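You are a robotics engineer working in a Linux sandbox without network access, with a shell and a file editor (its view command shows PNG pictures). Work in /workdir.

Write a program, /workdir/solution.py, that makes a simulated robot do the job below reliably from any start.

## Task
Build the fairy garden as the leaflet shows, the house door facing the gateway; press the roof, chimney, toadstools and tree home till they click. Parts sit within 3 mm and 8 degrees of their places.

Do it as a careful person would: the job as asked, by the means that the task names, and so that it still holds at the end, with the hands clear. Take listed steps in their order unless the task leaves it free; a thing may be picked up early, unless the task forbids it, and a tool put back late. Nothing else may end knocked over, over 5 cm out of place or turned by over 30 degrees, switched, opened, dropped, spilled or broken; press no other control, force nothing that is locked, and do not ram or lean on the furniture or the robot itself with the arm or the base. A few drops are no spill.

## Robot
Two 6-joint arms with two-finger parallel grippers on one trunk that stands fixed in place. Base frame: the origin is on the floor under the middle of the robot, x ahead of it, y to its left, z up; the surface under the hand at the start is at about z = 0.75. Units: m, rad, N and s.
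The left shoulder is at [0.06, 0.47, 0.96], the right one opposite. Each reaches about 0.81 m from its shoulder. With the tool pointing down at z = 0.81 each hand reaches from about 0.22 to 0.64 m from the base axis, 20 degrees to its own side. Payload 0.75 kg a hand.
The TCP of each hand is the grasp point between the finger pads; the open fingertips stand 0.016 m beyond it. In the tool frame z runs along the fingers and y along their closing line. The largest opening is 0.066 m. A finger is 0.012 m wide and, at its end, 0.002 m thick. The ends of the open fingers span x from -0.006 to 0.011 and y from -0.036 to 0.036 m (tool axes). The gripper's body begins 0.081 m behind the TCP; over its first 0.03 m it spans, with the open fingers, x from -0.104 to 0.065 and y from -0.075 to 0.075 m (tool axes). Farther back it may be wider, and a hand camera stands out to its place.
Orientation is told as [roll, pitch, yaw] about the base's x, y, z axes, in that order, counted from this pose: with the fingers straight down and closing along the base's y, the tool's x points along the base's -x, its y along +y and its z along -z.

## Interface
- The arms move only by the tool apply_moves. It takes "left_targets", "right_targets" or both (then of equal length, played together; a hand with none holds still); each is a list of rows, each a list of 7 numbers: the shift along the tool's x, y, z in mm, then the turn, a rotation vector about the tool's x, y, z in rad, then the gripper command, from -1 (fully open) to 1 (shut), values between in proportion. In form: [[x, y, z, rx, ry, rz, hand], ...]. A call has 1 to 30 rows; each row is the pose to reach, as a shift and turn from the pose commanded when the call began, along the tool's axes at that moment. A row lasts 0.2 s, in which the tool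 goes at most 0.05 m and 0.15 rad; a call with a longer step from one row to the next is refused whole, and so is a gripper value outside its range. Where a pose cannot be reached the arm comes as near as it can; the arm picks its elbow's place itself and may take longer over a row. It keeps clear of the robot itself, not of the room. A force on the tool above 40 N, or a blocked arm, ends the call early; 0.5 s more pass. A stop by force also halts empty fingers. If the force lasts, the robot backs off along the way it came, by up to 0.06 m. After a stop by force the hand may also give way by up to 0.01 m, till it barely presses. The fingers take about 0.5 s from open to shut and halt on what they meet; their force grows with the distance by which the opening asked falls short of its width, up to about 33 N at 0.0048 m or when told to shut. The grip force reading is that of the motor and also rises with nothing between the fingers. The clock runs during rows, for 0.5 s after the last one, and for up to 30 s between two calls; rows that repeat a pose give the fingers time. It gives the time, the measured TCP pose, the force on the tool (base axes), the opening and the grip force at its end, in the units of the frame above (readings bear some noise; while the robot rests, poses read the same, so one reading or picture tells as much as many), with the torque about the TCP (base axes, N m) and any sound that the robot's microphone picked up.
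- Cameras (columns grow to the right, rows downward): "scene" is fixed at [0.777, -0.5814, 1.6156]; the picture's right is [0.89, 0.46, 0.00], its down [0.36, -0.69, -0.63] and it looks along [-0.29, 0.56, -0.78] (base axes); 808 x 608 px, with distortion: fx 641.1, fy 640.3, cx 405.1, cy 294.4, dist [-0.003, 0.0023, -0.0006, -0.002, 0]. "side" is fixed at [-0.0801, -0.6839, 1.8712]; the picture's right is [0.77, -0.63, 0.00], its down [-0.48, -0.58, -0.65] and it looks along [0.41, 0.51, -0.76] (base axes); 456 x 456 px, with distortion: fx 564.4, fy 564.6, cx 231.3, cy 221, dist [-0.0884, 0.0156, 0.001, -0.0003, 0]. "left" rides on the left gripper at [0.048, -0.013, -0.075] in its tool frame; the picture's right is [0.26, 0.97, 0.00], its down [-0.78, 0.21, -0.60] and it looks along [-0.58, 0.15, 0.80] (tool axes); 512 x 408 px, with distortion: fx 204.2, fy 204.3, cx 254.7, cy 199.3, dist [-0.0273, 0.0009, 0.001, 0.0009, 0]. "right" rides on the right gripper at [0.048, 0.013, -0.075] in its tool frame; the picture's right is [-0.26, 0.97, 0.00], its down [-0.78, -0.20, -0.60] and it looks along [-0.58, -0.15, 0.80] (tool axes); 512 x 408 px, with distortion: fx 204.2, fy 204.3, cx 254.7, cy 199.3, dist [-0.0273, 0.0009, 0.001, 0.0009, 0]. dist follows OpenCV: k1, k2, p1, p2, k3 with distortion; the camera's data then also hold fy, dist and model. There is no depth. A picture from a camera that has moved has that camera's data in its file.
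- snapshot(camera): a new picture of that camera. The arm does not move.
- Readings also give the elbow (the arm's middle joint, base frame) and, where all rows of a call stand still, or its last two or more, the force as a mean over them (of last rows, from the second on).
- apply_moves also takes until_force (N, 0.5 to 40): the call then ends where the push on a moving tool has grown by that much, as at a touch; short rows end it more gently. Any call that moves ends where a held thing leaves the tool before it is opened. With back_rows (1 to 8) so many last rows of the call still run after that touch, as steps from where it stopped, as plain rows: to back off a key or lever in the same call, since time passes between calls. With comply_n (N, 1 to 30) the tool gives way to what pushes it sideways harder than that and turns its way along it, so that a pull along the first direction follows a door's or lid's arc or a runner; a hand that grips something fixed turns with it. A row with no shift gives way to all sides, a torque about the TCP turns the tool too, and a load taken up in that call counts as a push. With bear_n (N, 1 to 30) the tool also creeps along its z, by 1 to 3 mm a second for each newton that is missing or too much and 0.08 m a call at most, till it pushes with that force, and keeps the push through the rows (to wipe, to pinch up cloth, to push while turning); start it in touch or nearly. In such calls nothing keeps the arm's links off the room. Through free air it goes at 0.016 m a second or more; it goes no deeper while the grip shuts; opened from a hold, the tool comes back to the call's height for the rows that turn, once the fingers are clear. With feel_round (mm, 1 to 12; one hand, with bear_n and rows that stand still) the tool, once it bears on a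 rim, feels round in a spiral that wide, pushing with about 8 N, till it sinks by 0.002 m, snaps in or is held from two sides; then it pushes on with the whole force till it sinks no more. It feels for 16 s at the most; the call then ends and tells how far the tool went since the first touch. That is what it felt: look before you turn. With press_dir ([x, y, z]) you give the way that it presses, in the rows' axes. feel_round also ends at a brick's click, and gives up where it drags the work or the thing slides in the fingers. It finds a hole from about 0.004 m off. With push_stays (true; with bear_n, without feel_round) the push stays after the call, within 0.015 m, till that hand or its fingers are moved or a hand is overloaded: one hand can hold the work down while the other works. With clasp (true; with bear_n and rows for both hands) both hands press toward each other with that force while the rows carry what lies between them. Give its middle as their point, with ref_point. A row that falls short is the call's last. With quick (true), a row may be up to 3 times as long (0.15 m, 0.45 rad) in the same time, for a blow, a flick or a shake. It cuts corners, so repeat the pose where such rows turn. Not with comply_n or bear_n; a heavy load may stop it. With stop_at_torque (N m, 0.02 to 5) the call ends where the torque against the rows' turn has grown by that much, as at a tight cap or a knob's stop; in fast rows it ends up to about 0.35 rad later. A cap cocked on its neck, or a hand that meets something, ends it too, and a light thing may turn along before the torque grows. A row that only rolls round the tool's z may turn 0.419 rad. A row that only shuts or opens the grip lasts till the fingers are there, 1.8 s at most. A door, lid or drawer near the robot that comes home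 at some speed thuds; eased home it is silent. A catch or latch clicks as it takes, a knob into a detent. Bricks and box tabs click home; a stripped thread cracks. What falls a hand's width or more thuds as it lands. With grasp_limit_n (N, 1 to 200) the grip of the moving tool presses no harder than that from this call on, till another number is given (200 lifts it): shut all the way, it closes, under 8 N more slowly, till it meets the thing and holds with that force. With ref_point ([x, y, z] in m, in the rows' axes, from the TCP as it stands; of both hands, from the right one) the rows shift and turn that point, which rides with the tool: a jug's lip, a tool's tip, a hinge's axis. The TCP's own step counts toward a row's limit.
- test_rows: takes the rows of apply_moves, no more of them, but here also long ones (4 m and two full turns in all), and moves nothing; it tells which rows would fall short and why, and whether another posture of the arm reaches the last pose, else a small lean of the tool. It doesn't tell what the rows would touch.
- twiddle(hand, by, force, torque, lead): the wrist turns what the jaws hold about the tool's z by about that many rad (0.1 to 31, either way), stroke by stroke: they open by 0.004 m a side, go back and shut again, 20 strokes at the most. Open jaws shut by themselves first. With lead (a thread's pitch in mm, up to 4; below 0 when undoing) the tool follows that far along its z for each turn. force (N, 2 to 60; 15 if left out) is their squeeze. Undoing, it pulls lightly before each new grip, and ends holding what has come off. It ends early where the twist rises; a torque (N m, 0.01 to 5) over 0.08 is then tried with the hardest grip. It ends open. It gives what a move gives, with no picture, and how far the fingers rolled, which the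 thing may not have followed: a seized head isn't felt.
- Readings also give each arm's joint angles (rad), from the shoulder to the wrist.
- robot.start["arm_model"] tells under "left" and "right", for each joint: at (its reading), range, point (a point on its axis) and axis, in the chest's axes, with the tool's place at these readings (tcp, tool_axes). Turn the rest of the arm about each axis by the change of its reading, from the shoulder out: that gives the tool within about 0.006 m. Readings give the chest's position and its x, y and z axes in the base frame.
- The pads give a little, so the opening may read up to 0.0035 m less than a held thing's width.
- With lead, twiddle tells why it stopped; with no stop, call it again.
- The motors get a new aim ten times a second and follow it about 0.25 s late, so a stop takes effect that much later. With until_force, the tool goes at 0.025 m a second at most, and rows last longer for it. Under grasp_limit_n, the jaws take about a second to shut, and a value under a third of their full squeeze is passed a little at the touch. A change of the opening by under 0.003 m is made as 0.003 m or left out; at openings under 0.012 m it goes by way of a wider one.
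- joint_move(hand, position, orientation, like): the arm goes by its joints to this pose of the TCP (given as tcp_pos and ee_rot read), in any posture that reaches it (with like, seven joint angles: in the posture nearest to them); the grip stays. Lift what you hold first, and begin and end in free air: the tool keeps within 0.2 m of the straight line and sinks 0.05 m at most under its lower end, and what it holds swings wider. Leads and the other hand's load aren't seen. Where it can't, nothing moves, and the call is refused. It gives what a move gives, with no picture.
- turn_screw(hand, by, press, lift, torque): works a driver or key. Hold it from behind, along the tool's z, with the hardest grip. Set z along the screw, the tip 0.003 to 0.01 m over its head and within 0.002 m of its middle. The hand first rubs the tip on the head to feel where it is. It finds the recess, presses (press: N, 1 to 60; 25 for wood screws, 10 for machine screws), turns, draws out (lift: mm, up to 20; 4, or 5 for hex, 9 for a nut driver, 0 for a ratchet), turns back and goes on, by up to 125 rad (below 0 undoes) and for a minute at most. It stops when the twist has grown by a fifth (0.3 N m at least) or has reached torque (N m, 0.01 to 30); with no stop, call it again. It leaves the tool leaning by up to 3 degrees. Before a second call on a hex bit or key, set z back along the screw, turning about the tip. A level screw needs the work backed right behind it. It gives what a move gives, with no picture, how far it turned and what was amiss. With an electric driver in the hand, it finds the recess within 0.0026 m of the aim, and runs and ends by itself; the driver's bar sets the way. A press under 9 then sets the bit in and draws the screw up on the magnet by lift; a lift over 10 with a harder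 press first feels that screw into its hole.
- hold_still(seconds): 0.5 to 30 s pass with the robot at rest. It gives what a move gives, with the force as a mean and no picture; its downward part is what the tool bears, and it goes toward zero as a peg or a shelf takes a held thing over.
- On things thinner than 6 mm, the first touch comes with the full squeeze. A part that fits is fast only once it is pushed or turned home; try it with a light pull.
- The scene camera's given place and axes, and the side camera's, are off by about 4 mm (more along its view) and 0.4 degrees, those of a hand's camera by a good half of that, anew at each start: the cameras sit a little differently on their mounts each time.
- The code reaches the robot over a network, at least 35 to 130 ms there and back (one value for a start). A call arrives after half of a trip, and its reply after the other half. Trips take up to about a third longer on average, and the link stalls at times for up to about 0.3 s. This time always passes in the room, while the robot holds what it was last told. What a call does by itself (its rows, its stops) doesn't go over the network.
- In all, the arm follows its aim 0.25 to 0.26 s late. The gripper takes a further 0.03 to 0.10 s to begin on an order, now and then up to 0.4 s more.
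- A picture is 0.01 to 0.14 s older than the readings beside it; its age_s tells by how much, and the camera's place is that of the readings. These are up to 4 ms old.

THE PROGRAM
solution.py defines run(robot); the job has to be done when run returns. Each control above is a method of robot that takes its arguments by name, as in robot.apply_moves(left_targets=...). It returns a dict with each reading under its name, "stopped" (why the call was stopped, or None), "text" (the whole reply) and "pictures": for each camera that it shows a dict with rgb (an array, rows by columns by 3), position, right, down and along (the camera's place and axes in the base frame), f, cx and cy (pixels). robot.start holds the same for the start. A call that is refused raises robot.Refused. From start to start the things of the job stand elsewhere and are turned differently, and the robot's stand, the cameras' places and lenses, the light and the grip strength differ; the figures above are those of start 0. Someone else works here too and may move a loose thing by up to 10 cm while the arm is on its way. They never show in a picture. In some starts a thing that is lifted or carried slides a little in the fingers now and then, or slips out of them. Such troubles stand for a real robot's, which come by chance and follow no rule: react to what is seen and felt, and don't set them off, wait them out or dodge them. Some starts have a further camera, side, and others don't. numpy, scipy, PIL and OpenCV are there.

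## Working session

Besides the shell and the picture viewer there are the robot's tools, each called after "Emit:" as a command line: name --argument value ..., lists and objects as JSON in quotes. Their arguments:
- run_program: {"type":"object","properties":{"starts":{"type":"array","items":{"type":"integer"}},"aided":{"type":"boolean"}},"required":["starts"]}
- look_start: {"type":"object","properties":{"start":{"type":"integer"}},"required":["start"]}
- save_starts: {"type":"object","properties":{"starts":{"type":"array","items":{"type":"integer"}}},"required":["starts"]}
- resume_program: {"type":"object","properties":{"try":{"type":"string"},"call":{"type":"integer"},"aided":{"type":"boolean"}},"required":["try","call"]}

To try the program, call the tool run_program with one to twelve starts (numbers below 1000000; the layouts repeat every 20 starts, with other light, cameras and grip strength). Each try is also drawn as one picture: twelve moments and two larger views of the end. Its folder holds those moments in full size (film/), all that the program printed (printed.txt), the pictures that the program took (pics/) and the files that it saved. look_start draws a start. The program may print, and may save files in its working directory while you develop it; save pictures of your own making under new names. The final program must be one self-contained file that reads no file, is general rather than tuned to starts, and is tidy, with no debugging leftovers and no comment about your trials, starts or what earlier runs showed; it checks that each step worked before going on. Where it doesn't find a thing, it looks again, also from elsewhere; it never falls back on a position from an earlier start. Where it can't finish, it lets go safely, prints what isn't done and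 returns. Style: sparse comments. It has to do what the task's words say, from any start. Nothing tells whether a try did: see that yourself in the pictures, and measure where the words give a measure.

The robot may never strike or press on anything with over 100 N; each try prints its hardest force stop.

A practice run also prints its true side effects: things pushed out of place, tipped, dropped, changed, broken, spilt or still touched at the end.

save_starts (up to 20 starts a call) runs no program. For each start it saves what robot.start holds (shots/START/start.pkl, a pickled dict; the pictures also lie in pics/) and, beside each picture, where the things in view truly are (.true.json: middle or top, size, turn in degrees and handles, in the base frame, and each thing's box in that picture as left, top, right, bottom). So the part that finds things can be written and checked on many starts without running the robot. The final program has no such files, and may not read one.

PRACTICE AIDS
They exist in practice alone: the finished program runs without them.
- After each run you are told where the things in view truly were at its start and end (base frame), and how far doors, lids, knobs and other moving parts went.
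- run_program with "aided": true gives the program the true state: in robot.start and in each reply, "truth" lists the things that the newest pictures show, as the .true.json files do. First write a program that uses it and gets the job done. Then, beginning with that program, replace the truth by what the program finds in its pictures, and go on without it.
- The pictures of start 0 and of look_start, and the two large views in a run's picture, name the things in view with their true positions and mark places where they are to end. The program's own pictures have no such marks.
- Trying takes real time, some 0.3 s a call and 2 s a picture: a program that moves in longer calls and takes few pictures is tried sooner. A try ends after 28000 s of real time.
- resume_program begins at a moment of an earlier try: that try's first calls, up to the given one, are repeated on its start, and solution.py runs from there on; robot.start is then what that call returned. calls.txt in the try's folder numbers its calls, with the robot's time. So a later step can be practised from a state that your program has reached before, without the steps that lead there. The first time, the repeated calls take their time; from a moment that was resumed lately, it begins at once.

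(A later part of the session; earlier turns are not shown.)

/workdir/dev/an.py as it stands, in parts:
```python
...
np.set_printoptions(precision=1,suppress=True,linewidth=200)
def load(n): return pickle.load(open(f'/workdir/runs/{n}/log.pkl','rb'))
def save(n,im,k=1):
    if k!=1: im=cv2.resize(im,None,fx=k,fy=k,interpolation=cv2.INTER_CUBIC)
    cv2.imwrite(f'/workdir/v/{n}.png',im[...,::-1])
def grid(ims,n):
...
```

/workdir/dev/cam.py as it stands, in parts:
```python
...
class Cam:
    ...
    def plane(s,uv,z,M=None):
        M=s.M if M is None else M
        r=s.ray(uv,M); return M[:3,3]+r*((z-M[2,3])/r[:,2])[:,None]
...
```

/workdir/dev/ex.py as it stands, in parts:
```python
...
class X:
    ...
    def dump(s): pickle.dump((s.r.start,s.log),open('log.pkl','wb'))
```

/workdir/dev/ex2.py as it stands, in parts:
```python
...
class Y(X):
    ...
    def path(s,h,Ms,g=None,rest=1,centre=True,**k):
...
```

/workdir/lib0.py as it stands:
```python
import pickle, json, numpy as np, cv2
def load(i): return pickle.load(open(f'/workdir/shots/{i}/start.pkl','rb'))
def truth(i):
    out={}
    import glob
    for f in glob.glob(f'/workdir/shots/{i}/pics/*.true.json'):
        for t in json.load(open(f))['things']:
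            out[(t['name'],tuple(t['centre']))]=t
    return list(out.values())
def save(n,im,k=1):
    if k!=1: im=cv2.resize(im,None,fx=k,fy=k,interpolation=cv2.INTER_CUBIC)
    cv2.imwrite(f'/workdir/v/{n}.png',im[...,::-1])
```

View /workdir/v/a.png

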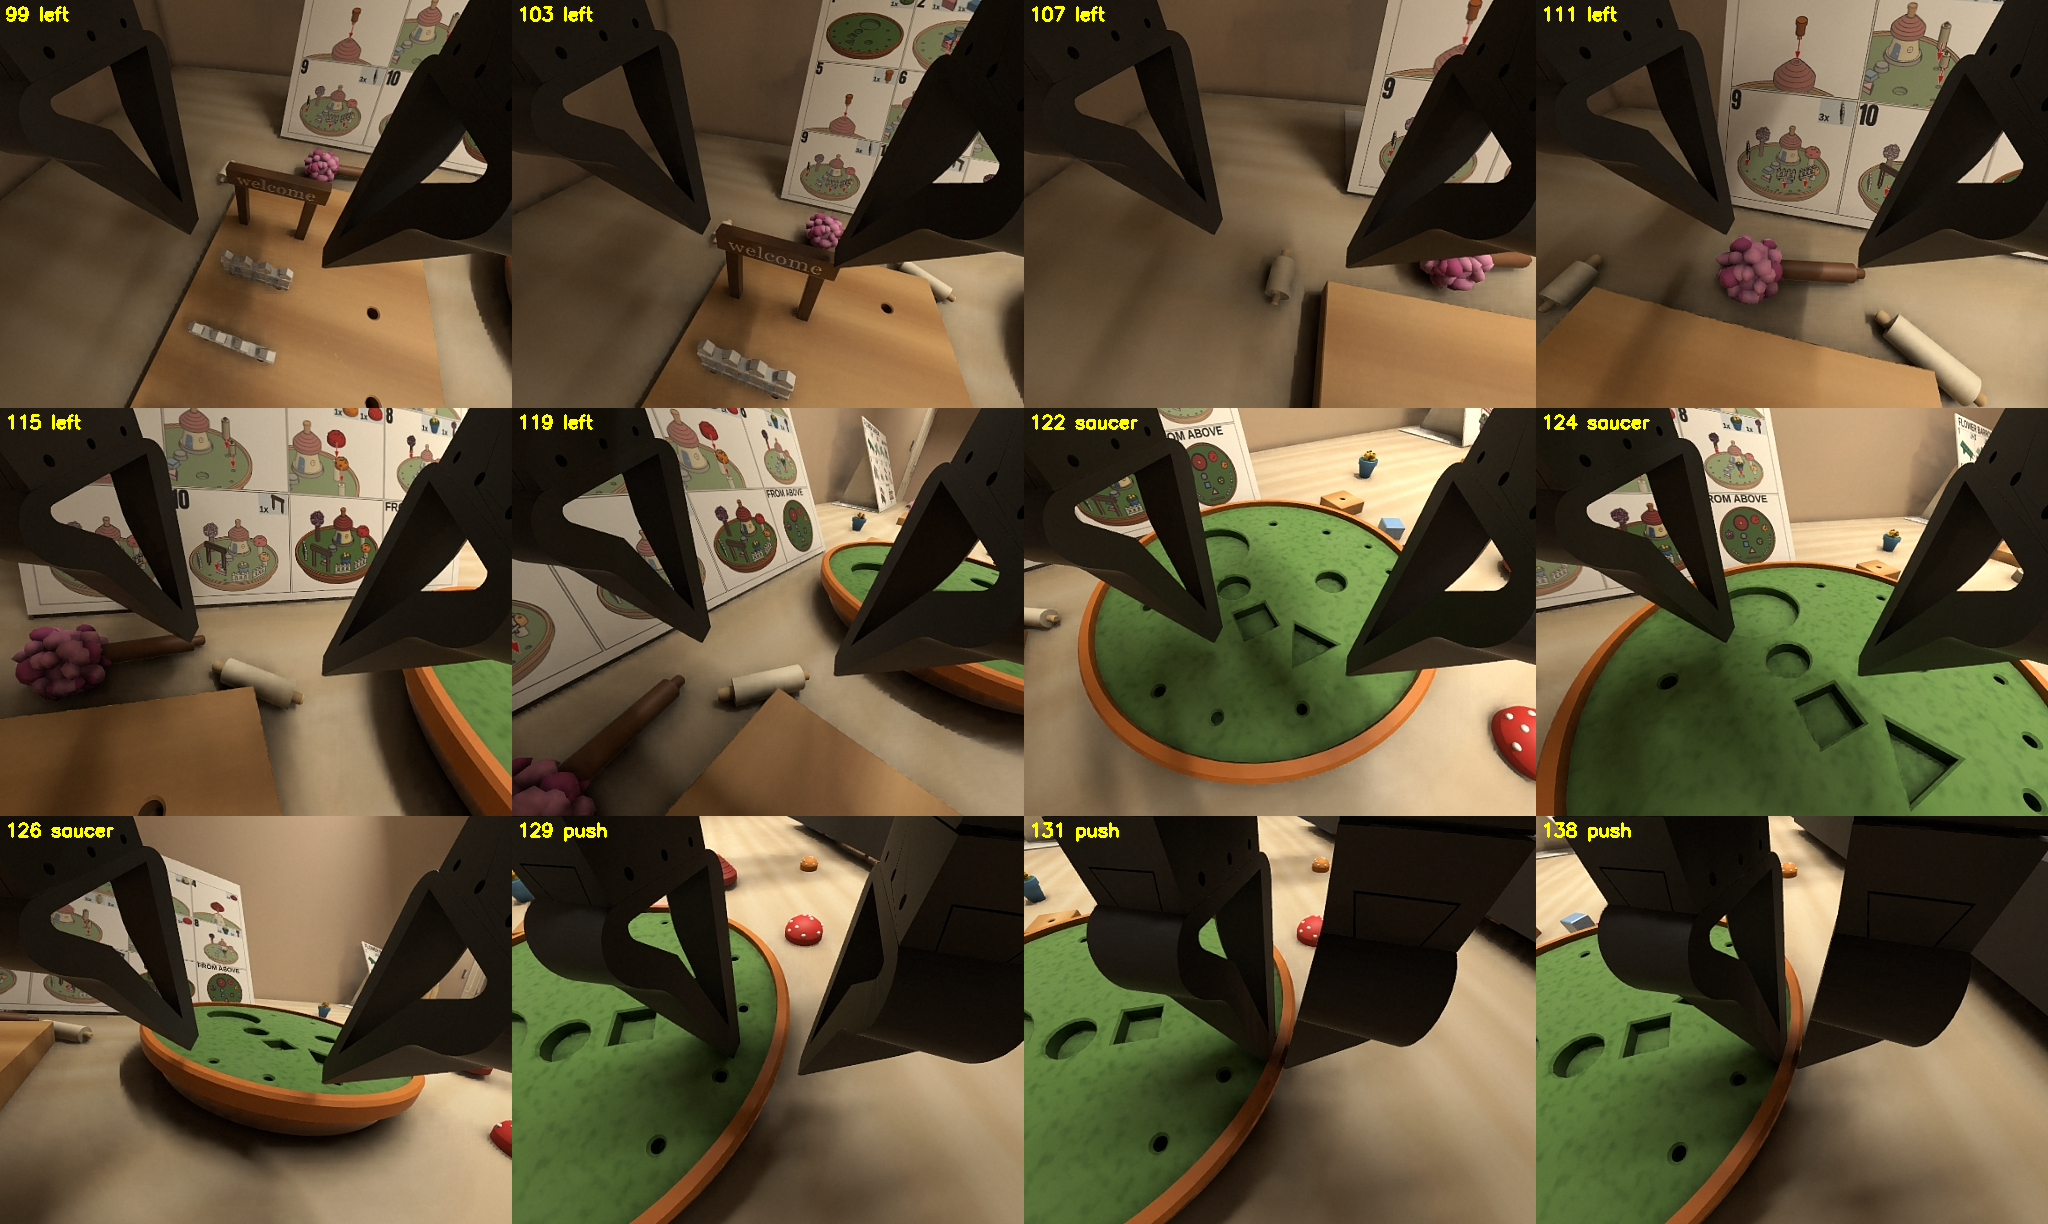

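```bash
cd /workdir/dev; cat > t.py <<'E'
from cam import *
st,log=load('006_start0')
a=log[124]['r']['pictures']['left']['rgb'][::-1,::-1][160:408,100:512]
b=log[138]['r']['pictures']['left']['rgb'][::-1,::-1][160:408,0:412]
g=lambda x:(np.clip(x/160.,0,1)**0.8*255).astype(np.uint8)
save('a',np.vstack([g(a),g(b)]),3)
p=log[124]['r']['pictures']['left']; print({k:v for k,v in p.items() if k!='rgb'}); print(log[123]['r'])
E
python t.py
```

```text
{'position': array([0.5, 0.1, 0.9]), 'right': array([ 0.5,  0.9, -0.1]), 'down': array([ 0.5, -0.3,  0.8]), 'along': array([ 0.7, -0.5, -0.6]), 'f': 204.2, 'cx': 254.7, 'cy': 199.3, 'fy': 204.3, 'dist': array([-0.,  0.,  0.,  0.,  0.]), 'model': 'radial', 'age_s': 0.051}
{'stopped': None, 'text': "clock: 185.6\nleft_tcp_pos: [0.5337, 0.0404, 0.8127]\nleft_ee_rot: [0.004, -0.312, -0.789]\nleft_wrist_force: [5.3, -3.2, -1.8]\nleft_moment: [0.0, -0.04, 0.0]\nleft_width: 0.0661\nleft_grasp_force: 0.1\nleft_joint angles: [0.733, 1.011, 0.0, 0.782, 0.016, 1.038, -0.061]\nleft_elbow: [0.2721, 0.2792, 1.069]\nright_tcp_pos: [0.3309, -0.2974, 0.951]\nright_ee_rot: [-0.002, -0.221, 0.543]\nright_wrist_force: [-0.9, 0.0, -0.3]\nright_moment: [0.01, -0.01, -0.04]\nright_width: 0.0655\nright_grasp_force: 0.2\nright_joint angles: [0.571, -0.187, 0.0, 2.169, -0.009, 0.939, 0.031]\nright_elbow: [0.0619, -0.469, 1.2659]\nleft joints allow a turn about the tool's z of: [2.967, -2.967]\nchest position: [-0.0002, 0.0001, 0.9601]\nchest axes: [[1.0, 0.0, 0.0], [0.0, 1.0, 0.0], [0.0, 0.0, 1.0]]", 'clock': 185.6, 'left_tcp_pos': [0.5337, 0.0404, 0.8127], 'left_ee_rot': [0.004, -0.312, -0.789], 'left_wrist_force': [5.3, -3.2, -1.8], 'left_moment': [0.0, -0.04, 0.0], 'left_width': 0.0661, 'left_grasp_force': 0.1, 'left_joint angles': [0.733, 1.011, 0.0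, 0.782, 0.016, 1.038, -0.061], 'left_elbow': [0.2721, 0.2792, 1.069], 'right_tcp_pos': [0.3309, -0.2974, 0.951], 'right_ee_rot': [-0.002, -0.221, 0.543], 'right_wrist_force': [-0.9, 0.0, -0.3], 'right_moment': [0.01, -0.01, -0.04], 'right_width': 0.0655, 'right_grasp_force': 0.2, 'right_joint angles': [0.571, -0.187, 0.0, 2.169, -0.009, 0.939, 0.031], 'right_elbow': [0.0619, -0.469, 1.2659], "left joints allow a turn about the tool's z of": [2.967, -2.967], 'chest position': [-0.0002, 0.0001, 0.9601], 'chest axes': [[1.0, 0.0, 0.0], [0.0, 1.0, 0.0], [0.0, 0.0, 1.0]], 'truth': [{'name': 'garden saucer', 'centre': [0.539, 0.013, 0.767], 'size': [0.254, 0.254, 0.035], 'yaw': -94.0, 'tilt': 0, 'foot_top_z': [0.75, 0.785]}, {'name': 'pot house', 'centre': [0.509, -0.401, 0.777], 'size': [0.064, 0.064, 0.054], 'yaw': -95.0, 'tilt': 0, 'foot_top_z': [0.75, 0.804]}, {'name': 'round stepping stone', 'centre': [0.436, -0.342, 0.758], 'size': [0.024, 0.024, 0.017], 'yaw': 97.0, 'tilt': 0, 'foot_top_z': [0.75, 0.767]}, {'name': 'square stepping stone', 'centre': [0.556, -0.168, 0.758], 'size': [0.022, 0.022, 0.017], 'yaw': -123.0, 'tilt': 0, 'foot_top_z': [0.75, 0.767]}, {'name': 'three-sided stepping stone', 'centre': [0.507, -0.154, 0.758], 'size': [0.028, 0.025, 0.017], 'yaw': 79.0, 'tilt': 0, 'foot_top_z': [0.75, 0.767]}, {'name': 'little flower pot', 'centre': [0.708, -0.283, 0.769], 'size': [0.032, 0.032, 0.038], 'yaw': 154.0, 'tilt': 0, 'foot_top_z': [0.75, 0.788]}, {'name': 'fence panel', 'centre': [0.422, 0.335, 0.78], 'size': [0.05, 0.006, 0.036], 'yaw': -93.0, 'tilt': 0, 'foot_top_z': [0.762, 0.798]}, {'name': 'fence panel', 'centre': [0.467, 0.333, 0.78], 'size': [0.05, 0.006, 0.036], 'yaw': -93.0, 'tilt': 0, 'foot_top_z': [0.762, 0.798]}, {'name': 'fence panel', 'centre':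 [0.512, 0.331, 0.78], 'size': [0.05, 0.006, 0.036], 'yaw': -93.0, 'tilt': 0, 'foot_top_z': [0.762, 0.798]}, {'name': 'garden gateway', 'centre': [0.557, 0.329, 0.798], 'size': [0.068, 0.008, 0.072], 'yaw': -93.0, 'tilt': 0, 'foot_top_z': [0.762, 0.834]}, {'name': 'house roof', 'centre': [0.426, -0.239, 0.768], 'size': [0.058, 0.058, 0.037], 'yaw': 21.0, 'tilt': 0, 'foot_top_z': [0.75, 0.787]}, {'name': 'chimney', 'centre': [0.354, 0.378, 0.756], 'size': [0.015, 0.015, 0.027], 'yaw': 162.0, 'tilt': 84, 'foot_top_z': [0.746, 0.767]}, {'name': 'tall stalk', 'centre': [0.626, 0.196, 0.757], 'size': [0.015, 0.015, 0.054], 'yaw': 53.0, 'tilt': 90, 'foot_top_z': [0.75, 0.765]}, {'name': 'red toadstool cap', 'centre': [0.358, -0.066, 0.76], 'size': [0.04, 0.04, 0.021], 'yaw': -125.0, 'tilt': 0, 'foot_top_z': [0.75, 0.771]}, {'name': 'short stalk', 'centre': [0.628, 0.397, 0.757], 'size': [0.015, 0.015, 0.037], 'yaw': -4.0, 'tilt': 90, 'foot_top_z': [0.75, 0.765]}, {'name': 'orange toadstool cap', 'centre': [0.268, -0.265, 0.759], 'size': [0.03, 0.03, 0.017], 'yaw': -144.0, 'tilt': 0, 'foot_top_z': [0.75, 0.767]}], 'pictures': {}}
```

View /workdir/v/a.png

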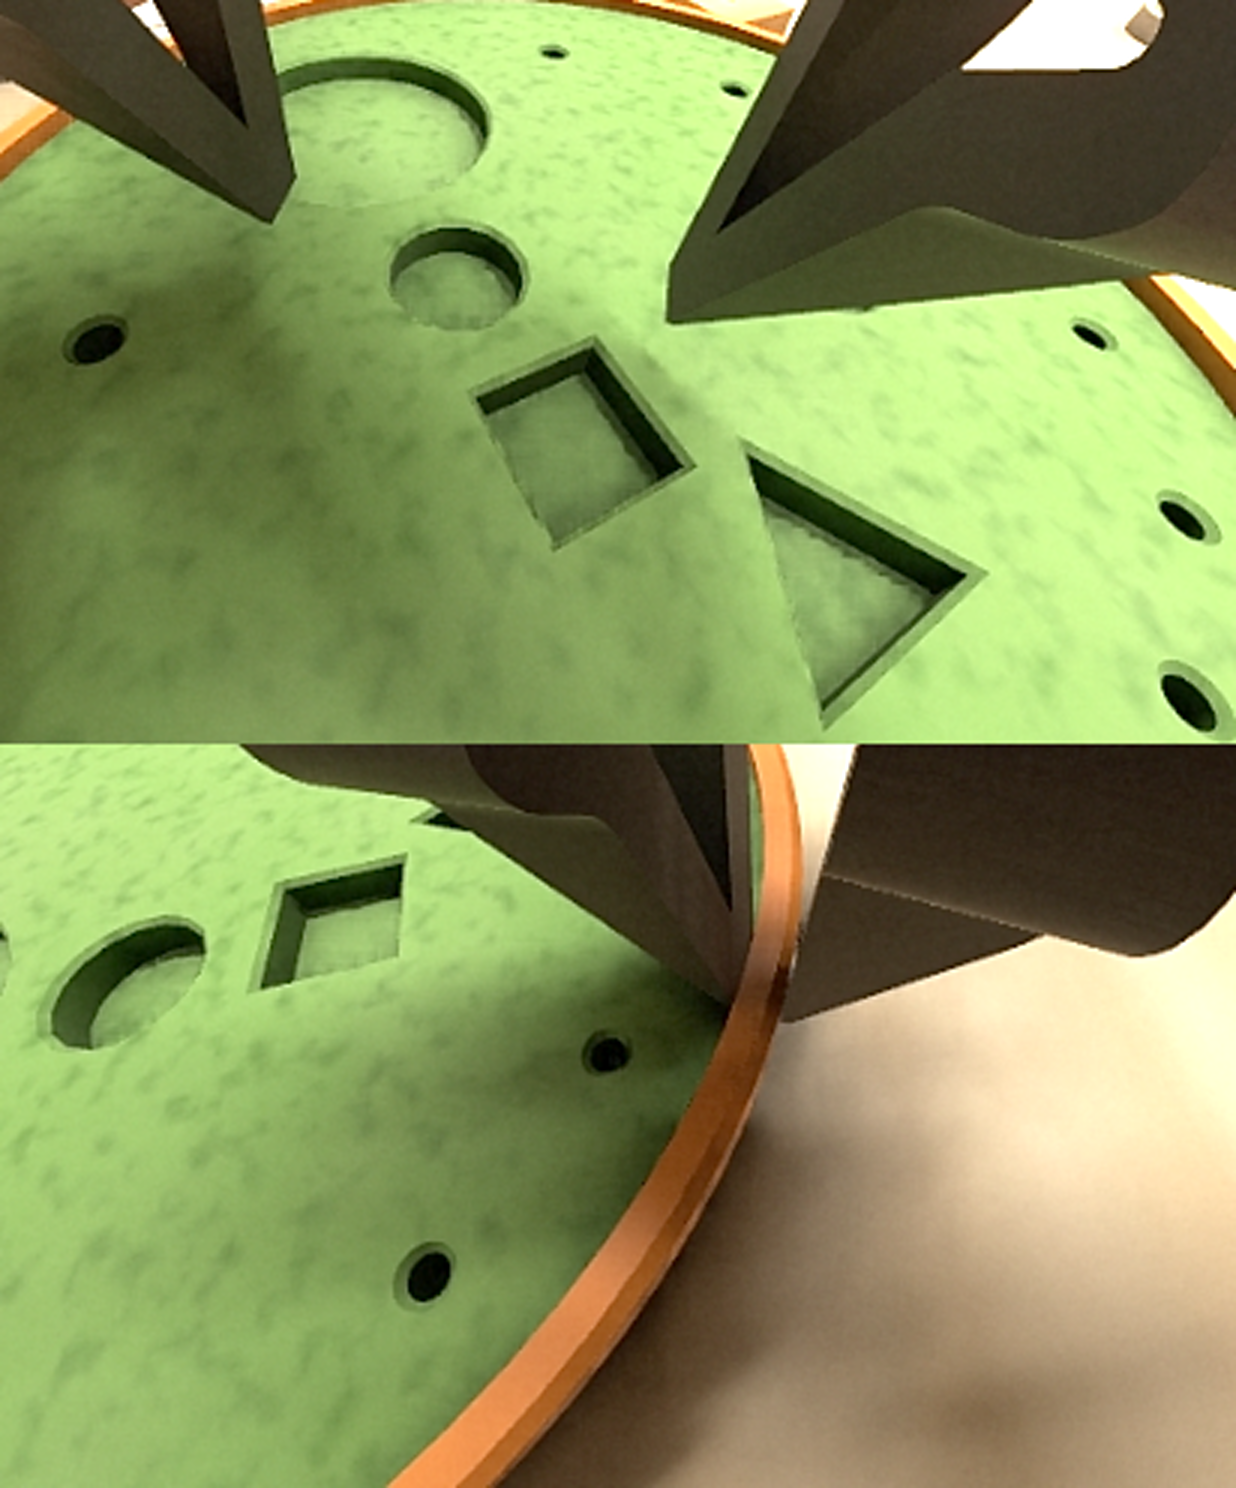

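```bash
mkdir -p /workdir/src; cd /workdir/src
cat > a_base.py <<'E'
"""Builds the fairy garden: finds the parts, pulls the saucer within reach and fits them in the leaflet's order."""
from itertools import product

import cv2
import numpy as np
from scipy.optimize import least_squares
from scipy.spatial import ConvexHull
from scipy.spatial.transform import Rotation

MM = 0.001
TABLE = 0.75
HANDS = ("left", "right")
X, Y, Z = np.eye(3)


# ---------------------------------------------------------------- poses

def frame(rot=None, pos=(0, 0, 0)):
    rot, pos = np.eye(3) if rot is None else rot, np.asarray(pos, float)
    out = np.zeros(np.broadcast_shapes(rot.shape[:-2], pos.shape[:-1]) + (4, 4))
    out[..., :3, :3], out[..., :3, 3], out[..., 3, 3] = rot, pos, 1
    return out


def about(axis, angle):
    cross = np.cross(np.eye(3), axis)
    angle = np.asarray(angle, float)[..., None, None]
    return np.eye(3) + np.sin(angle) * cross + (1 - np.cos(angle)) * (cross @ cross)


def turn(vector):
    return Rotation.from_rotvec(vector).as_matrix()


def rotvec(rot):
    return Rotation.from_matrix(rot).as_rotvec()


def inverse(pose):
    rot = np.swapaxes(pose[..., :3, :3], -1, -2)
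    return frame(rot, -(rot @ pose[..., :3, 3:])[..., 0])


def place(pose, points):
    return points @ np.swapaxes(pose[..., :3, :3], -1, -2) + pose[..., None, :3, 3]


def shifted(pose, by):
    return frame(pose[..., :3, :3], pose[..., :3, 3] + by)


def twisted(pose, twist):
    return frame(turn(twist[3:]) @ pose[:3, :3], pose[:3, 3] + twist[:3])


def gap(pose, other):
    return np.r_[other[:3, 3] - pose[:3, 3], rotvec(other[:3, :3] @ pose[:3, :3].T)]


def norm(vectors):
    return np.linalg.norm(vectors, axis=-1)


def unit(vectors):
    return vectors / np.maximum(norm(vectors), 1e-12)[..., None]


def heading(vector):
    return np.arctan2(vector[..., 1], vector[..., 0])


def wrap(angle):
    return (angle + np.pi) % (2 * np.pi) - np.pi


def spread(shift, turning, pivot=(0, 0, 0), axes=np.eye(3)):
    """Columns: the twists of one standard deviation along and about the axes, turning about the pivot."""
    shifts, turns = axes * shift, axes * turning
    basis = np.block([[shifts, np.cross(pivot, turns.T).T], [np.zeros((3, 3)), turns]])
    return basis[:, np.any(basis != 0, axis=0)]


# ---------------------------------------------------------------- kinematics

UPPER, FORE, PALM, BEND = 0.30585, 0.3, 0.19974, 0.19595
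SHOULDER = {"left": np.array([0.06, 0.47, 0.96]), "right": np.array([0.06, -0.47, 0.96])}
DOWN = np.diag([-1.0, 1, -1])
FLANGE = about(Y, np.pi / 2)


def links(hand, q):
    """Points on the six joint axes, those axes, and the tool's pose."""
    waist = about(Z, q[..., 0])
    elbow = SHOULDER[hand] + (waist @ about(Y, q[..., 1] + BEND))[..., 2] * UPPER
    fore = waist @ about(Y, q[..., 1] + q[..., 2] - np.pi / 2)
    wrist = elbow + fore[..., 0] * FORE
    rolled = fore @ about(X, q[..., 3])
    tool = rolled @ about(Y, q[..., 4]) @ about(X, q[..., 5]) @ FLANGE
    points = np.stack([SHOULDER[hand] + 0 * elbow] * 2 + [elbow] + [wrist] * 3, -2)
    axes = np.stack([waist[..., 2], waist[..., 1], waist[..., 1], fore[..., 0], rolled[..., 1], tool[..., 2]], -2)
    return points, axes, frame(tool, wrist + tool[..., 2] * PALM)


def forward(hand, q):
    return links(hand, q)[2]


def jacobian(hand, q):
    points, axes, tool = links(hand, q)
    return np.hstack([np.cross(axes, tool[:3, 3] - points), axes]).T


def solve(hand, pose):
    """Joint angles with the elbow up and the wrist unflipped; NaN out of reach."""
    wrist = pose[..., :3, 3] - pose[..., :3, 2] * PALM - SHOULDER[hand]
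    reach, waist = norm(wrist), heading(wrist)
    slope = np.arccos(wrist[..., 2] / reach)
    with np.errstate(invalid="ignore"):
        upper = slope - np.arccos((UPPER ** 2 + reach ** 2 - FORE ** 2) / (2 * UPPER * reach))
        fore = slope + np.arccos((FORE ** 2 + reach ** 2 - UPPER ** 2) / (2 * FORE * reach))
    rest = about(Y, np.pi / 2 - fore) @ about(Z, -waist) @ pose[..., :3, :3] @ FLANGE.T
    return np.stack([waist, upper - BEND, fore - upper + BEND, np.arctan2(rest[..., 1, 0], -rest[..., 2, 0]),
                     np.arccos(np.clip(rest[..., 0, 0], -1, 1)), np.arctan2(rest[..., 0, 1], rest[..., 0, 2])], -1)


def pointing(position, azimuth, tilt=0.0, roll=0.0):
    return frame(about(Z, azimuth) @ about(Y, -np.asarray(tilt)) @ DOWN @ about(Z, roll), position)


def weight_load(hand, q):
    """Gravity's torque on each joint, in units of its effect on the hand alone."""
    points, axes, tool = links(hand, q)
    palm = 0.9 * tool[:3, 2] - 0.15 * tool[:3, 0]
    fore = palm + 3.5 * axes[3]
    levers = np.array([palm, fore + 5.5 * unit(points[2] - points[1]), fore, palm, palm, palm])
    return np.sum(np.cross(levers, -Z) * axes, 1)
E
cat > b_shape.py <<'E'


# ---------------------------------------------------------------- shapes (given in mm)

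ANY, DARK, GREEN = range(3)


def polygon(radius, sides=20, centre=(0, 0), phase=0.0):
    angles = phase + np.arange(sides) * 2 * np.pi / sides
    return centre + radius * np.c_[np.cos(angles), np.sin(angles)]


def level(outline, z):
    return np.c_[outline, np.full(len(outline), z)]


def lathe(*rings, sides=20, centre=(0, 0), phase=0.0):
    return np.vstack([level(polygon(radius, sides, centre, phase), z) for radius, z in rings])


def box(xs, ys, zs):
    return np.array(list(product(xs, ys, zs)), float)


def marks(outline, z, kind, outward=0.0, upward=1.0):
    """Edges round a level outline that show from where the normal (outward, upward) faces."""
    start = level(outline, z) * MM
    end = np.roll(start, -1, 0)
    out = unit(np.cross(end - start, Z))
    normal = outward * out + upward * Z
    return np.column_stack([start, end, normal, normal, out, np.ones(len(out)), np.full(len(out), kind)])


class Shape:
    """A union of convex pieces, with further marks on it."""

    def __init__(self, pieces, extra=(), plain=True):
        planes, edges = [], list(extra)
        for piece in pieces:
            hull = ConvexHull(piece * MM)
            normals = hull.equations[:, :3]
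            face, corner = np.nonzero(hull.neighbors > np.arange(len(normals))[:, None])
            first, second = normals[face], normals[hull.neighbors[face, corner]]
            bend = np.sum(first * second, 1)
            ends = [hull.points[hull.simplices[face, (corner + k) % 3]] for k in (1, 2)]
            if plain:
                edges.append(np.column_stack([*ends, first, second, unit(first + second), bend < 0.75,
                                              np.full(len(bend), ANY)])[bend < 0.99999])
            planes.append(np.unique(hull.equations.round(6), axis=0))
        self.pieces = [piece * MM for piece in pieces]
        self.corners = np.vstack(self.pieces)
        self.middle = (self.corners.min(0) + self.corners.max(0)) / 2
        self.radius = norm(self.corners - self.middle).max()
        self.planes = np.vstack(planes)
        self.starts = np.cumsum([0] + [len(p) for p in planes[:-1]])
        self.edges = np.vstack(edges)

    def crossed(self, origins, rays, near=0.0, far=1.0, margin=0.0):
        """Whether each origin + t * ray, near < t < far, passes through the shape."""
        height = (origins @ self.planes[:, :3].T + self.planes[:, 3] - margin).astype(np.float32)
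        rate = (rays @ self.planes[:, :3].T).astype(np.float32)
        meet = -height / np.where(rate == 0, np.float32(1e-9), rate)
        enter = np.maximum.reduceat(np.where(rate < 0, meet, np.float32(near)), self.starts, 1)
        leave = np.minimum.reduceat(np.where(rate < 0, np.float32(far), meet), self.starts, 1)
        return np.any(np.maximum(enter, near) < np.minimum(leave, far), 1)

    def outline(self, eye, step, most):
        """Points on the edges that show from the eye: place, direction, outward side, kind, and if on the silhouette."""
        start, end, first, second, out = (self.edges[:, k:k + 3] for k in range(0, 15, 3))
        sight = eye - start
        front = np.c_[np.sum(sight * first, 1), np.sum(sight * second, 1)] > 0
        rim = front[:, 0] != front[:, 1]
        shown = rim | front[:, 0] & (self.edges[:, 15] > 0)
        length = np.cumsum(shown * norm(np.cross(end - start, sight)) / np.sum(sight ** 2, 1))
        count = int(np.clip(length[-1] / step, 12, most))
        along = (np.arange(count) + 0.5) * length[-1] / count
        k = np.searchsorted(length, along)
        share = (length[k] - along) / np.maximum(np.diff(length, prepend=0)[k], 1e-12)
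        points = end[k] + (start[k] - end[k]) * share[:, None]
        lifted = points + out[k] * 0.0002
        painted = np.all(first[k] == second[k], 1)
        seen = painted | ~self.crossed(lifted, eye - lifted)
        outer = rim[k] & ~self.crossed(lifted, lifted - eye)
        return [a[seen] for a in (points, unit(end - start)[k], out[k], self.edges[k, 16].astype(int), outer)]
E
cat > c_view.py <<'E'


# ---------------------------------------------------------------- pictures

def camera_pose(picture):
    left, _, right = np.linalg.svd(np.column_stack([picture["right"], picture["down"], picture["along"]]))
    return frame(left @ right, picture["position"])


class View:
    """A picture, the pose of its camera and the things that may hide others in it."""

    def __init__(self, picture, pose, screens=()):
        self.image = picture["rgb"].astype(np.float32)
        self.focal = np.array([picture["f"], picture.get("fy", picture["f"])])
        self.centre = np.array([picture["cx"], picture["cy"]])
        self.dist = np.array(picture.get("dist", np.zeros(5)), float)
        self.pose, self.screens = pose, list(screens)
        self.ridges = None

    def project(self, points):
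        local = (points - self.pose[:3, 3]) @ self.pose[:3, :3]
        depth = np.maximum(local[..., 2], 1e-4)
        x, y = np.clip(local[..., 0] / depth, -2, 2), np.clip(local[..., 1] / depth, -2, 2)
        k1, k2, p1, p2, k3 = self.dist
        r = np.minimum(x * x + y * y, 3)
        gain = 1 + r * (k1 + r * (k2 + r * k3))
        return self.centre + self.focal * np.stack([x * gain + 2 * p1 * x * y + p2 * (r + 2 * x * x),
                                                    y * gain + 2 * p2 * x * y + p1 * (r + 2 * y * y)], -1)

    def inside(self, pixels, border=3):
        return np.all((pixels > border) & (pixels < np.array(self.image.shape[1::-1]) - 1 - border), -1)

    def hidden(self, points, others=()):
        eye, hidden = self.pose[:3, 3], np.zeros(len(points), bool)
        sight = unit(points - eye)
        for shape, pose in [*self.screens, *others]:
            near = norm(np.cross(place(pose, shape.middle)[0] - eye, sight)) < shape.radius + 0.002
            if near.any():
                local = place(inverse(pose), np.vstack([points[near], eye]))
                hidden[near] |= shape.crossed(local[:-1], local[-1] - local[:-1], near=0.02, far=0.9, margin=0.0008)
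        return hidden

    def outline(self, shape, pose, others=(), most=260):
        """Pixels on the shape's visible edges, their normals, their motion under a twist, kinds and silhouette flags."""
        points, along, out, kind, outer = shape.outline(place(inverse(pose), self.pose[:3, 3])[0], 2 / self.focal[0], most)
        points = place(pose, points)
        pixels = self.project(points)
        slopes = (self.project(points[:, None] + np.eye(3) * 1e-5) - pixels[:, None]) / 1e-5
        normals = unit(np.einsum("ni,nij->nj", along @ pose[:3, :3].T, slopes))[:, ::-1] * (1, -1)
        normals *= np.where(np.einsum("ni,nij,nj->n", out @ pose[:3, :3].T, slopes, normals) < 0, -1, 1)[:, None]
        slopes = slopes.transpose(0, 2, 1)
        flow = np.concatenate([slopes, np.cross((points - pose[:3, 3])[:, None], slopes)], 2)
        keep = self.inside(pixels)
        keep[keep] = ~self.hidden(points[keep], others)
        return [a[keep] for a in (pixels, normals, flow, kind, outer)]

    def sample(self, pixels, image=None):
        pixels = pixels.astype(np.float32)
        return cv2.remap(self.image if image is None else image, pixels[..., 0], pixels[..., 1], cv2.INTER_CUBIC,
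                         borderMode=cv2.BORDER_REPLICATE)

    def edges(self, pixels, normals, kind, reach):
        """Offsets and strengths of the edges that each normal crosses."""
        steps = np.arange(-reach - 1.5, reach + 1.6, 0.5)
        lines = pixels[:, None] + normals[:, None] * steps[:, None]
        side = normals[:, None, ::-1] * (1, -1)
        colour = sum(self.sample(lines + side * k) for k in (-0.8, 0, 0.8)) / 3
        change = colour[:, 4:] + colour[:, 3:-1] - colour[:, 1:-3] - colour[:, :-4]
        wide = cv2.blur(colour, (9, 1))[:, 2:-2] + 12
        size = np.where((kind == DARK)[:, None], change.mean(2),
                        np.where((kind == GREEN)[:, None], change[..., 0] - change[..., 1],
                                 norm(change - 0.5 * wide * (change.sum(2) / wide.sum(2))[..., None])))
        before, middle, after = size[:, :-2], size[:, 1:-1], size[:, 2:]
        peak = (middle > before) & (middle >= after) & (middle > 0)
        offsets = steps[3:-3] + peak * 0.25 * (after - before) / np.maximum(2 * middle - before - after, 1e-6)
        return offsets, peak * middle / wide.mean(2)[:, 1:-1]


class Fit:
    def __init__(self, pose, score, count, info, surprise):
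        self.pose, self.score, self.count, self.info, self.surprise = pose, score, count, info, surprise


def track(shape, start, basis, views, others=(), reach=3.0, guess=None):
    """Fits the shape's edges to the views; the pose stays start + basis @ x, with a unit normal prior on x."""
    size = basis.shape[1]
    x = np.zeros(size) if guess is None else guess.copy()
    for widths in ((reach, reach * 0.7, reach * 0.5), (1.3, 1.0, 0.8), (0.7, 0.7)):
        pose, found = twisted(start, basis @ x), []
        for view in views:
            pixels, normals, flow, kind, outer = view.outline(shape, pose, others)
            if len(pixels) > 3:
                weight = np.where(outer | (kind != ANY), 1, 0.6)
                found.append([np.einsum("nj,njk->nk", normals, flow), weight, weight * min(1, 6 / len(pixels) ** 0.6),
                              *view.edges(pixels, normals, kind, np.ceil(2 * widths[0]))])
        if not found:
            return Fit(start, 0.0, 0, np.zeros((6, 6)), 0.0)
        motion, worth, weight, offsets, strength = map(np.concatenate, zip(*found))
        slope, base, rows = motion @ basis, x.copy(), np.arange(len(motion))
        for width in widths:
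            miss = offsets - (slope @ (x - base))[:, None]
            pull = strength ** 2 / (strength + 0.1) * np.exp(-0.5 * (miss / width) ** 2)
            best = pull.argmax(1)
            belief = pull[rows, best] / (pull[rows, best] + 0.08)
            trust = weight * belief / max(0.25, 0.25 * width ** 2)
            x += np.linalg.solve(slope.T * trust @ slope + np.eye(size), slope.T @ (trust * miss[rows, best]) - x)
    return Fit(twisted(start, basis @ x), belief @ worth / worth.sum(), len(rows), motion.T * trust @ motion, norm(x))
E
cat > /workdir/dev/src.py <<'E'
import glob,sys,pickle,os,time
def source(upto='z'): return ''.join(open(f).read() for f in sorted(glob.glob('/workdir/src/[a-z]_*.py')) if os.path.basename(f)[0]<=upto)
for _f in sorted(glob.glob('/workdir/src/[a-z]_*.py')): exec(compile(open(_f).read(),_f,'exec'))
np.set_printoptions(precision=2,suppress=True,linewidth=200)
def load(n): return pickle.load(open(f'/workdir/runs/{n}/log.pkl','rb'))
def save(n,im,k=1):
    im=np.clip(im,0,255).astype(np.uint8)
    if k!=1: im=cv2.resize(im,None,fx=k,fy=k,interpolation=cv2.INTER_CUBIC)
    cv2.imwrite(f'/workdir/v/{n}.png',im[...,::-1])
def grid(ims,n):
    ims=list(ims)
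    while len(ims)%n: ims.append(ims[0]*0)
    return np.vstack([np.hstack(ims[i:i+n]) for i in range(0,len(ims),n)])
def overlay(view,items,size=400,half=None,at=None,text='',others=(),flip=True,gain=True,dots=True):
    out=[view.outline(s,p,others)[0] for s,p in items]; A=np.vstack(out) if out else np.zeros((0,2))
    if at is None: at=(A.min(0)+A.max(0))/2 if len(A) else np.array(view.image.shape[1::-1])/2
    if half is None: half=max(16,np.abs(A-at).max()*1.25) if len(A) else 250
    k=size/(2*half)*(-1 if flip else 1); M=np.array([[k,0,size/2-k*at[0]],[0,k,size/2-k*at[1]]])
    im=cv2.warpAffine(view.image,M,(size,size),flags=cv2.INTER_CUBIC)
    if gain: im=np.clip(im/np.percentile(im,99).clip(20),0,1)**0.8*255
    im=np.ascontiguousarray(np.clip(im,0,255).astype(np.uint8))
    for P,c in zip(out,[(0,255,255),(255,0,255),(255,255,0),(0,0,255)]*9):
        for p in (P@M[:,:2].T+M[:,2])*dots: cv2.circle(im,(int(p[0]*16),int(p[1]*16)),14,c,-1,16,4)
    cv2.putText(im,text,(3,13),0,0.42,(0,0,0),3,16); cv2.putText(im,text,(3,13),0,0.42,(255,255,255),1,16)
    return im
def read_pose(r,h): return frame(Rotation.from_euler('xyz',r[h+'_ee_rot']).as_matrix()@DOWN,r[h+'_tcp_pos'])
E
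cd /workdir/dev; cat > sau1.py <<'E'
from src import *
import cam as old
V=pickle.load(open('V.pkl','rb'))
def build(p):
    ex=[];tag=[]
    def add(m,t): ex.append(m); tag.extend([t]*len(m))
    zi=p['zi'][0]
    for k in p:
        v=p[k]
        if k[0]=='h':
            add(marks(polygon(v[2],16,v[:2]),zi,DARK,-1,1),k); add(marks(polygon(v[2]+1.5,16,v[:2]),zi+1.5,DARK,1,-1),k)
        if k[0]=='s':
            n,ph={'ssq':(4,np.pi/4),'str':(3,np.pi/2)}.get(k,(32,0))
            add(marks(polygon(v[2],n,v[:2],ph+(v[3] if len(v)>3 else 0)),zi,DARK,-1,-0.3),k)
    r=p['rim']; add(marks(polygon(r[0],int(NR),(0,0),PH),zi+1.5,GREEN,-1,0),'rim'); add(marks(polygon(r[1],int(NR),(0,0),PH),r[2],GREEN,1,0),'rim')
    return Shape([lathe((100,0),(120,20))],ex,plain=False)
NR,PH=128,0
p=dict(zi=[28.5],rim=[119,119,35],shouse=[-24,58,33],sround=[-24,2,12.8],ssq=[-20,-34,16.5,0],str=[2,-66,17.5,0],spot=[46,-27,11])
for i,h in enumerate([[43.5,70],[83.3,31.8],[-84,12],[103.7,-5],[95.6,-40.2],[82.2,-62.6],[55.6,-86.6],[-85.2,-54],[-61.2,-80.6],[-21.4,-96.4],[28.4,-96.5]]): p[f'h{i}']=[*h,3.5 if i<3 else 2.7]
p={k:np.array(v,float) for k,v in p.items()}
views=[View(v['c'].p,v['M']) for v in V]
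if __name__=='__main__':
    S=build(p); t=time.time(); F=[track(S,np.eye(4),spread(0.003,0.02),[v]) for v in views]; print((time.time()-t)/len(F),np.array([f.score for f in F]))
    save('a',grid([overlay(v,[(S,f.pose)],600) for v,f in list(zip(views,F))[2:40:7]],3))
E
python sau1.py
```

```text
0.006742465496063233 [0.7 0.7 0.9 0.8 0.7 0.8 0.7 0.7 0.8 0.8 0.7 0.6 0.8 0.8 0.8 0.8 0.8 0.8 0.9 0.7 0.8 0.9 0.8 0.8 0.8 0.6 0.7 0.7 0.8 0.8 0.8 0.9 0.8 0.8 0.8 0.8 0.7 0.8 0.7 0.7 0.8 0.7 0.8 0.7 0.7 0.8 0.8 0.7 0.8
 0.8 0.8 0.8 0.8 0.9 0.7 0.8 0.9 0.8 0.8 0.8]
```

View /workdir/v/a.png

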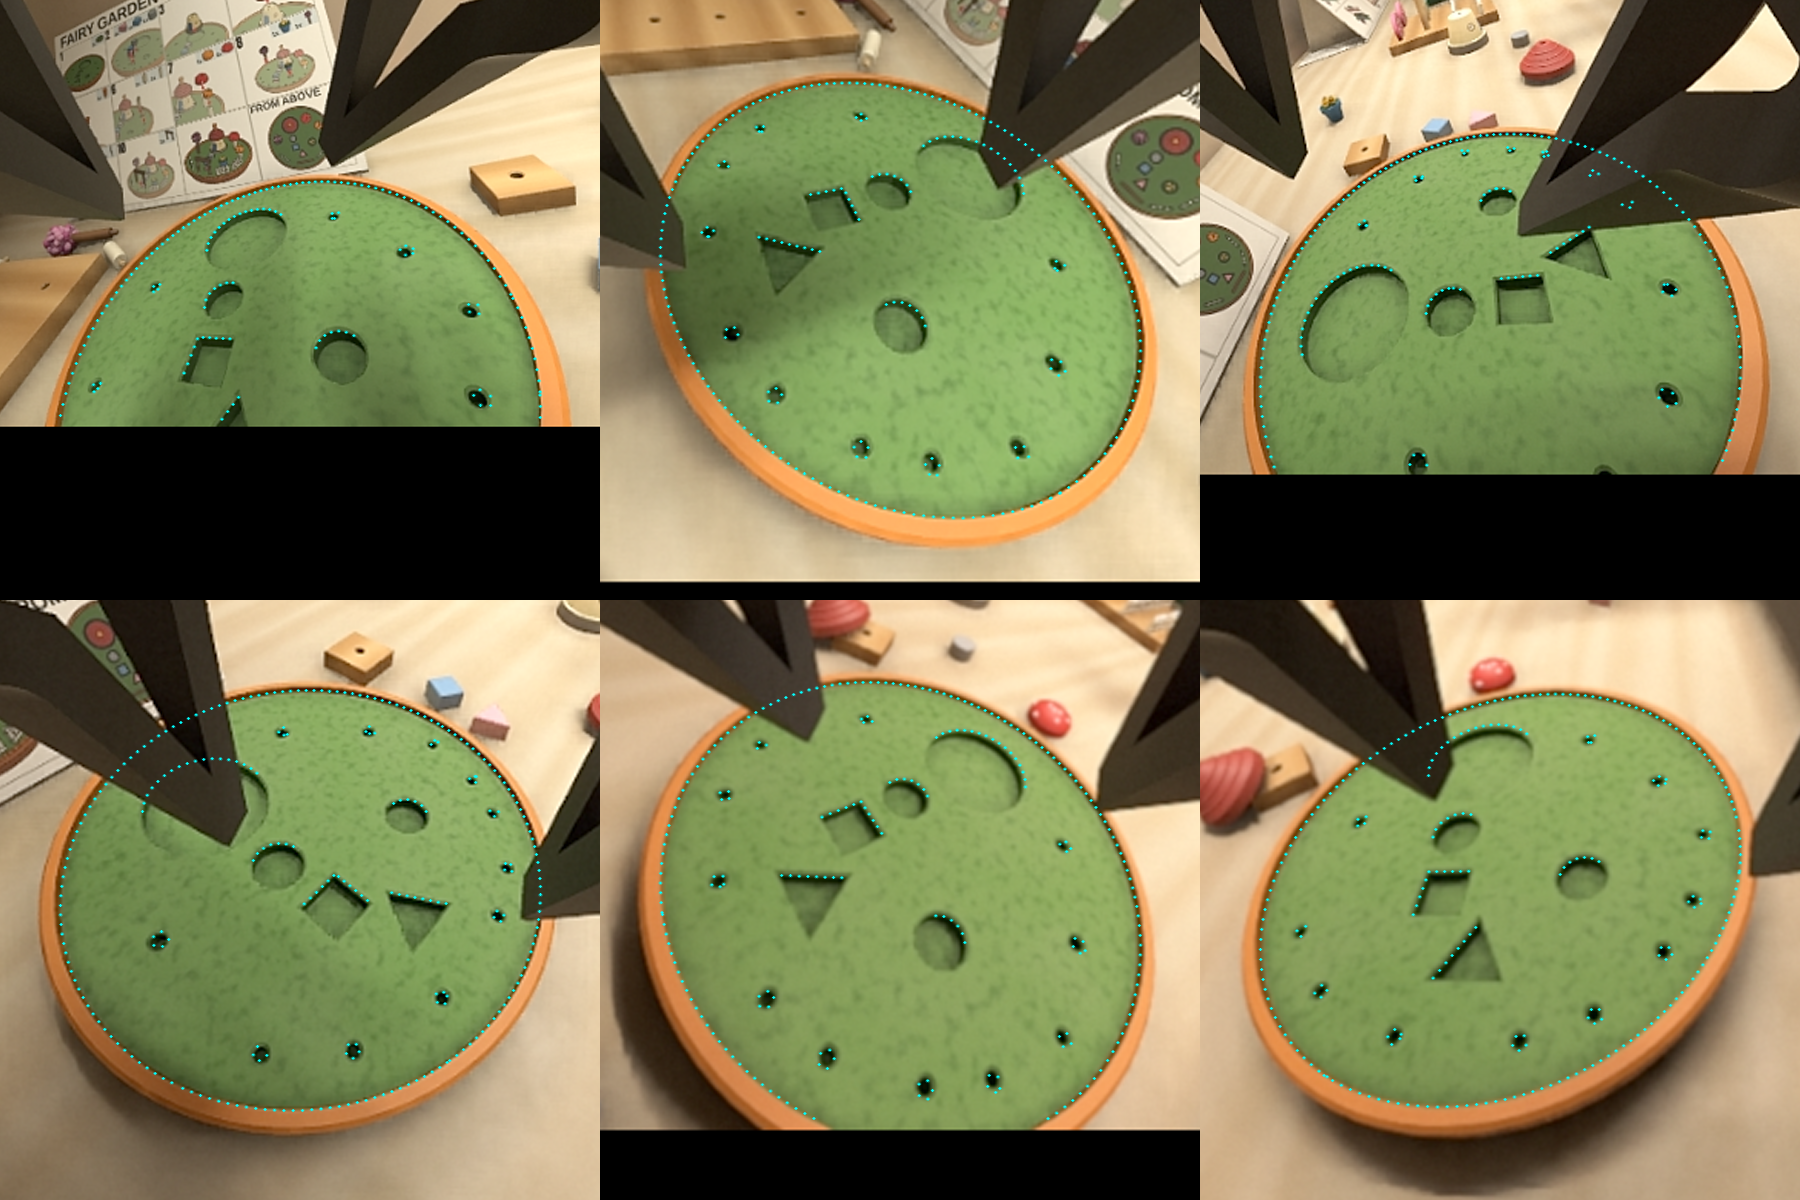

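```bash
cd /workdir/dev; python - <<'E'
import re
s=open('/workdir/src/b_shape.py').read()
s=s.replace("length = np.cumsum(shown * norm(","density = np.where(self.edges[:, 16] == GREEN, 0.2, 1)\n        length = np.cumsum(shown * density * norm(")
open('/workdir/src/b_shape.py','w').write(s)
E
cat > refine.py <<'E'
from src import *
from scipy.spatial import cKDTree
def dense(v,S,pose):
    eye=place(inverse(pose),v.pose[:3,3])[0]; P,al,out,kind,outer=S.outline(eye,0.6/v.focal[0],1500); P=place(pose,P); uv=v.project(P)
    t=unit(v.project(P+al@pose[:3,:3].T*1e-5)-uv); n=t[:,::-1]*(1,-1); n*=np.sign(np.sum((v.project(P+out@pose[:3,:3].T*1e-5)-uv)*n,1))[:,None]
    return uv,n
def dist(E,N,uv,n):
    k=cKDTree(np.c_[uv,n*4]).query(np.c_[E,N*4])[1]; return np.sum((uv[k]-E)*n[k],1)
def refine(build,p,groups,its=4,prior=1.5,fixed=(),reach=3,quiet=False):
    """groups: list of [pose,basis,views,others]"""
    p={k:np.atleast_1d(np.array(v,float)) for k,v in p.items()}
    keys=[(k,i) for k in p for i in range(len(p[k])) if k not in fixed and (k,i) not in fixed]; tot=np.zeros(len(keys))
    for it in range(its):
        S=build(p); Sk=[]
        for k,i in keys:
            q={a:b.copy() for a,b in p.items()}; q[k][i]+=0.15; Sk.append(build(q))
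        H=np.eye(len(keys))/prior**2; b=-tot/prior**2; R=[]; fits=[]
        for pose0,basis,views,others in groups:
            f=track(S,pose0,basis,views,others,reach=reach); fits.append(f); x=np.linalg.lstsq(basis,gap(pose0,f.pose),rcond=None)[0]; rows=[]
            for v in views:
                px,n,flow,kind,outer=v.outline(S,f.pose,others)
                if len(px)<4: continue
                off,st=v.edges(px,n,kind,3); pull=st**2/(st+0.1)*np.exp(-0.5*(off/1.1)**2); k=pull.argmax(1); r=np.arange(len(k)); w=pull[r,k]/(pull[r,k]+0.08); o=off[r,k]
                d0=dist(px,n,*dense(v,S,f.pose)); J=np.array([dist(px,n,*dense(v,s,f.pose))-d0 for s in Sk]).T/0.15
                mo=np.einsum('nj,njk->nk',n,flow); lim=norm(flow[:,0,:3])*0.001*2.5; J=np.where(np.abs(J)<lim[:,None],J,0)
                rows.append(np.c_[J,mo@basis,o]*np.sqrt(w*4*min(1,6/len(px)**0.6))[:,None]); R.append(o[w>0.5])
            if not rows: continue
            A=np.vstack(rows); m=len(keys); G=A.T@A; B=G[m:-1,m:-1]+np.eye(len(x)); C=G[:m,m:-1]@np.linalg.inv(B)
            H+=G[:m,:m]-C@G[m:-1,:m]; b+=G[:m,-1]-C@(G[m:-1,-1]-x)
        d=np.linalg.solve(H,b); tot+=d
        for (k,i),e in zip(keys,d): p[k][i]+=e
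        if not quiet: print('rms',np.concatenate(R).std().round(3),'score',np.mean([f.score for f in fits]).round(3),'step',np.abs(d).max().round(2))
    sd=np.sqrt(np.diag(np.linalg.inv(H)))
    print('; '.join(k+' '+' '.join('%.2f'%p[k][i]+('?' if (k,i) in keys and sd[keys.index((k,i))]>0.4 else '') for i in range(len(p[k]))) for k in p))
    return p,fits
E
cat > t.py <<'E'
from sau1 import *
import sau1
from refine import refine
p['ssq']=p['ssq'][:3]; p['str']=p['str'][:3]
G=[[np.eye(4),spread(0.004,0.03),[v],()] for v in views[::2]]
p,F=refine(build,p,G,4,fixed=['zi'])
pickle.dump(p,open('saucer.pkl','wb'))
S=build(p); R=[]
for v in views:
    f=track(S,np.eye(4),spread(0.003,0.02),[v]); px,n,flow,kind,outer=v.outline(S,f.pose,most=900); off,st=v.edges(px,n,kind,3); k=st.argmax(1); r=np.arange(len(k))
    c=old.Cam({**V[0]['c'].p,'f':v.focal[0],'fy':v.focal[1],'cx':v.centre[0],'cy':v.centre[1],'dist':v.dist},inverse(f.pose)@v.pose)
    P=c.plane(px+n*off[r,k][:,None],p['rim'][2]*MM); ok=(kind==GREEN)&(st[r,k]>0.3)&(np.sum((c.M[:3,3]-P)[:,:2]*P[:,:2],1)>0)
    R.append(np.c_[heading(P),norm(P[:,:2])*1000][ok])
R=np.vstack(R); R=R[np.abs(R[:,1]-np.median(R[:,1]))<1.5]; print(len(R))
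for n in (16,20,24,28,32,36,40,48,64):
    z=np.mean((R[:,1]-R[:,1].mean())*np.exp(1j*n*R[:,0]))*2; print(n,round(abs(z),2),round(np.degrees(np.angle(z))))
E
time python t.py
```

```text
rms 0.569 score 0.801 step 1.52
rms 0.388 score 0.827 step 0.37
rms 0.368 score 0.828 step 0.3
rms 0.362 score 0.829 step 0.26
zi 28.50; rim 119.93 119.62 34.61; shouse -25.62 57.40 32.56; sround -24.44 1.72 12.55; ssq -20.90 -34.15 16.33; str 1.63 -65.50 17.41; spot 45.89 -26.35 11.77; h0 41.30 70.46 3.80; h1 81.62 33.03 3.65; h2 -85.92 10.89 3.74; h3 102.61 -3.60 2.69; h4 95.24 -38.60 2.78; h5 82.34 -61.44 2.86; h6 56.26 -86.00 2.96; h7 -85.87 -55.67 2.85; h8 -61.07 -82.07 2.94; h9 -20.75 -97.42 2.84; h10 29.27 -96.36 2.79
789
16 0.01 48
20 0.01 142
24 0.0 -126
28 0.0 146
32 0.01 -44
36 0.01 -58
40 0.01 4
48 0.01 -48
64 0.01 94
real	0m10.619s
user	0m9.843s
sys	0m0.248s
```

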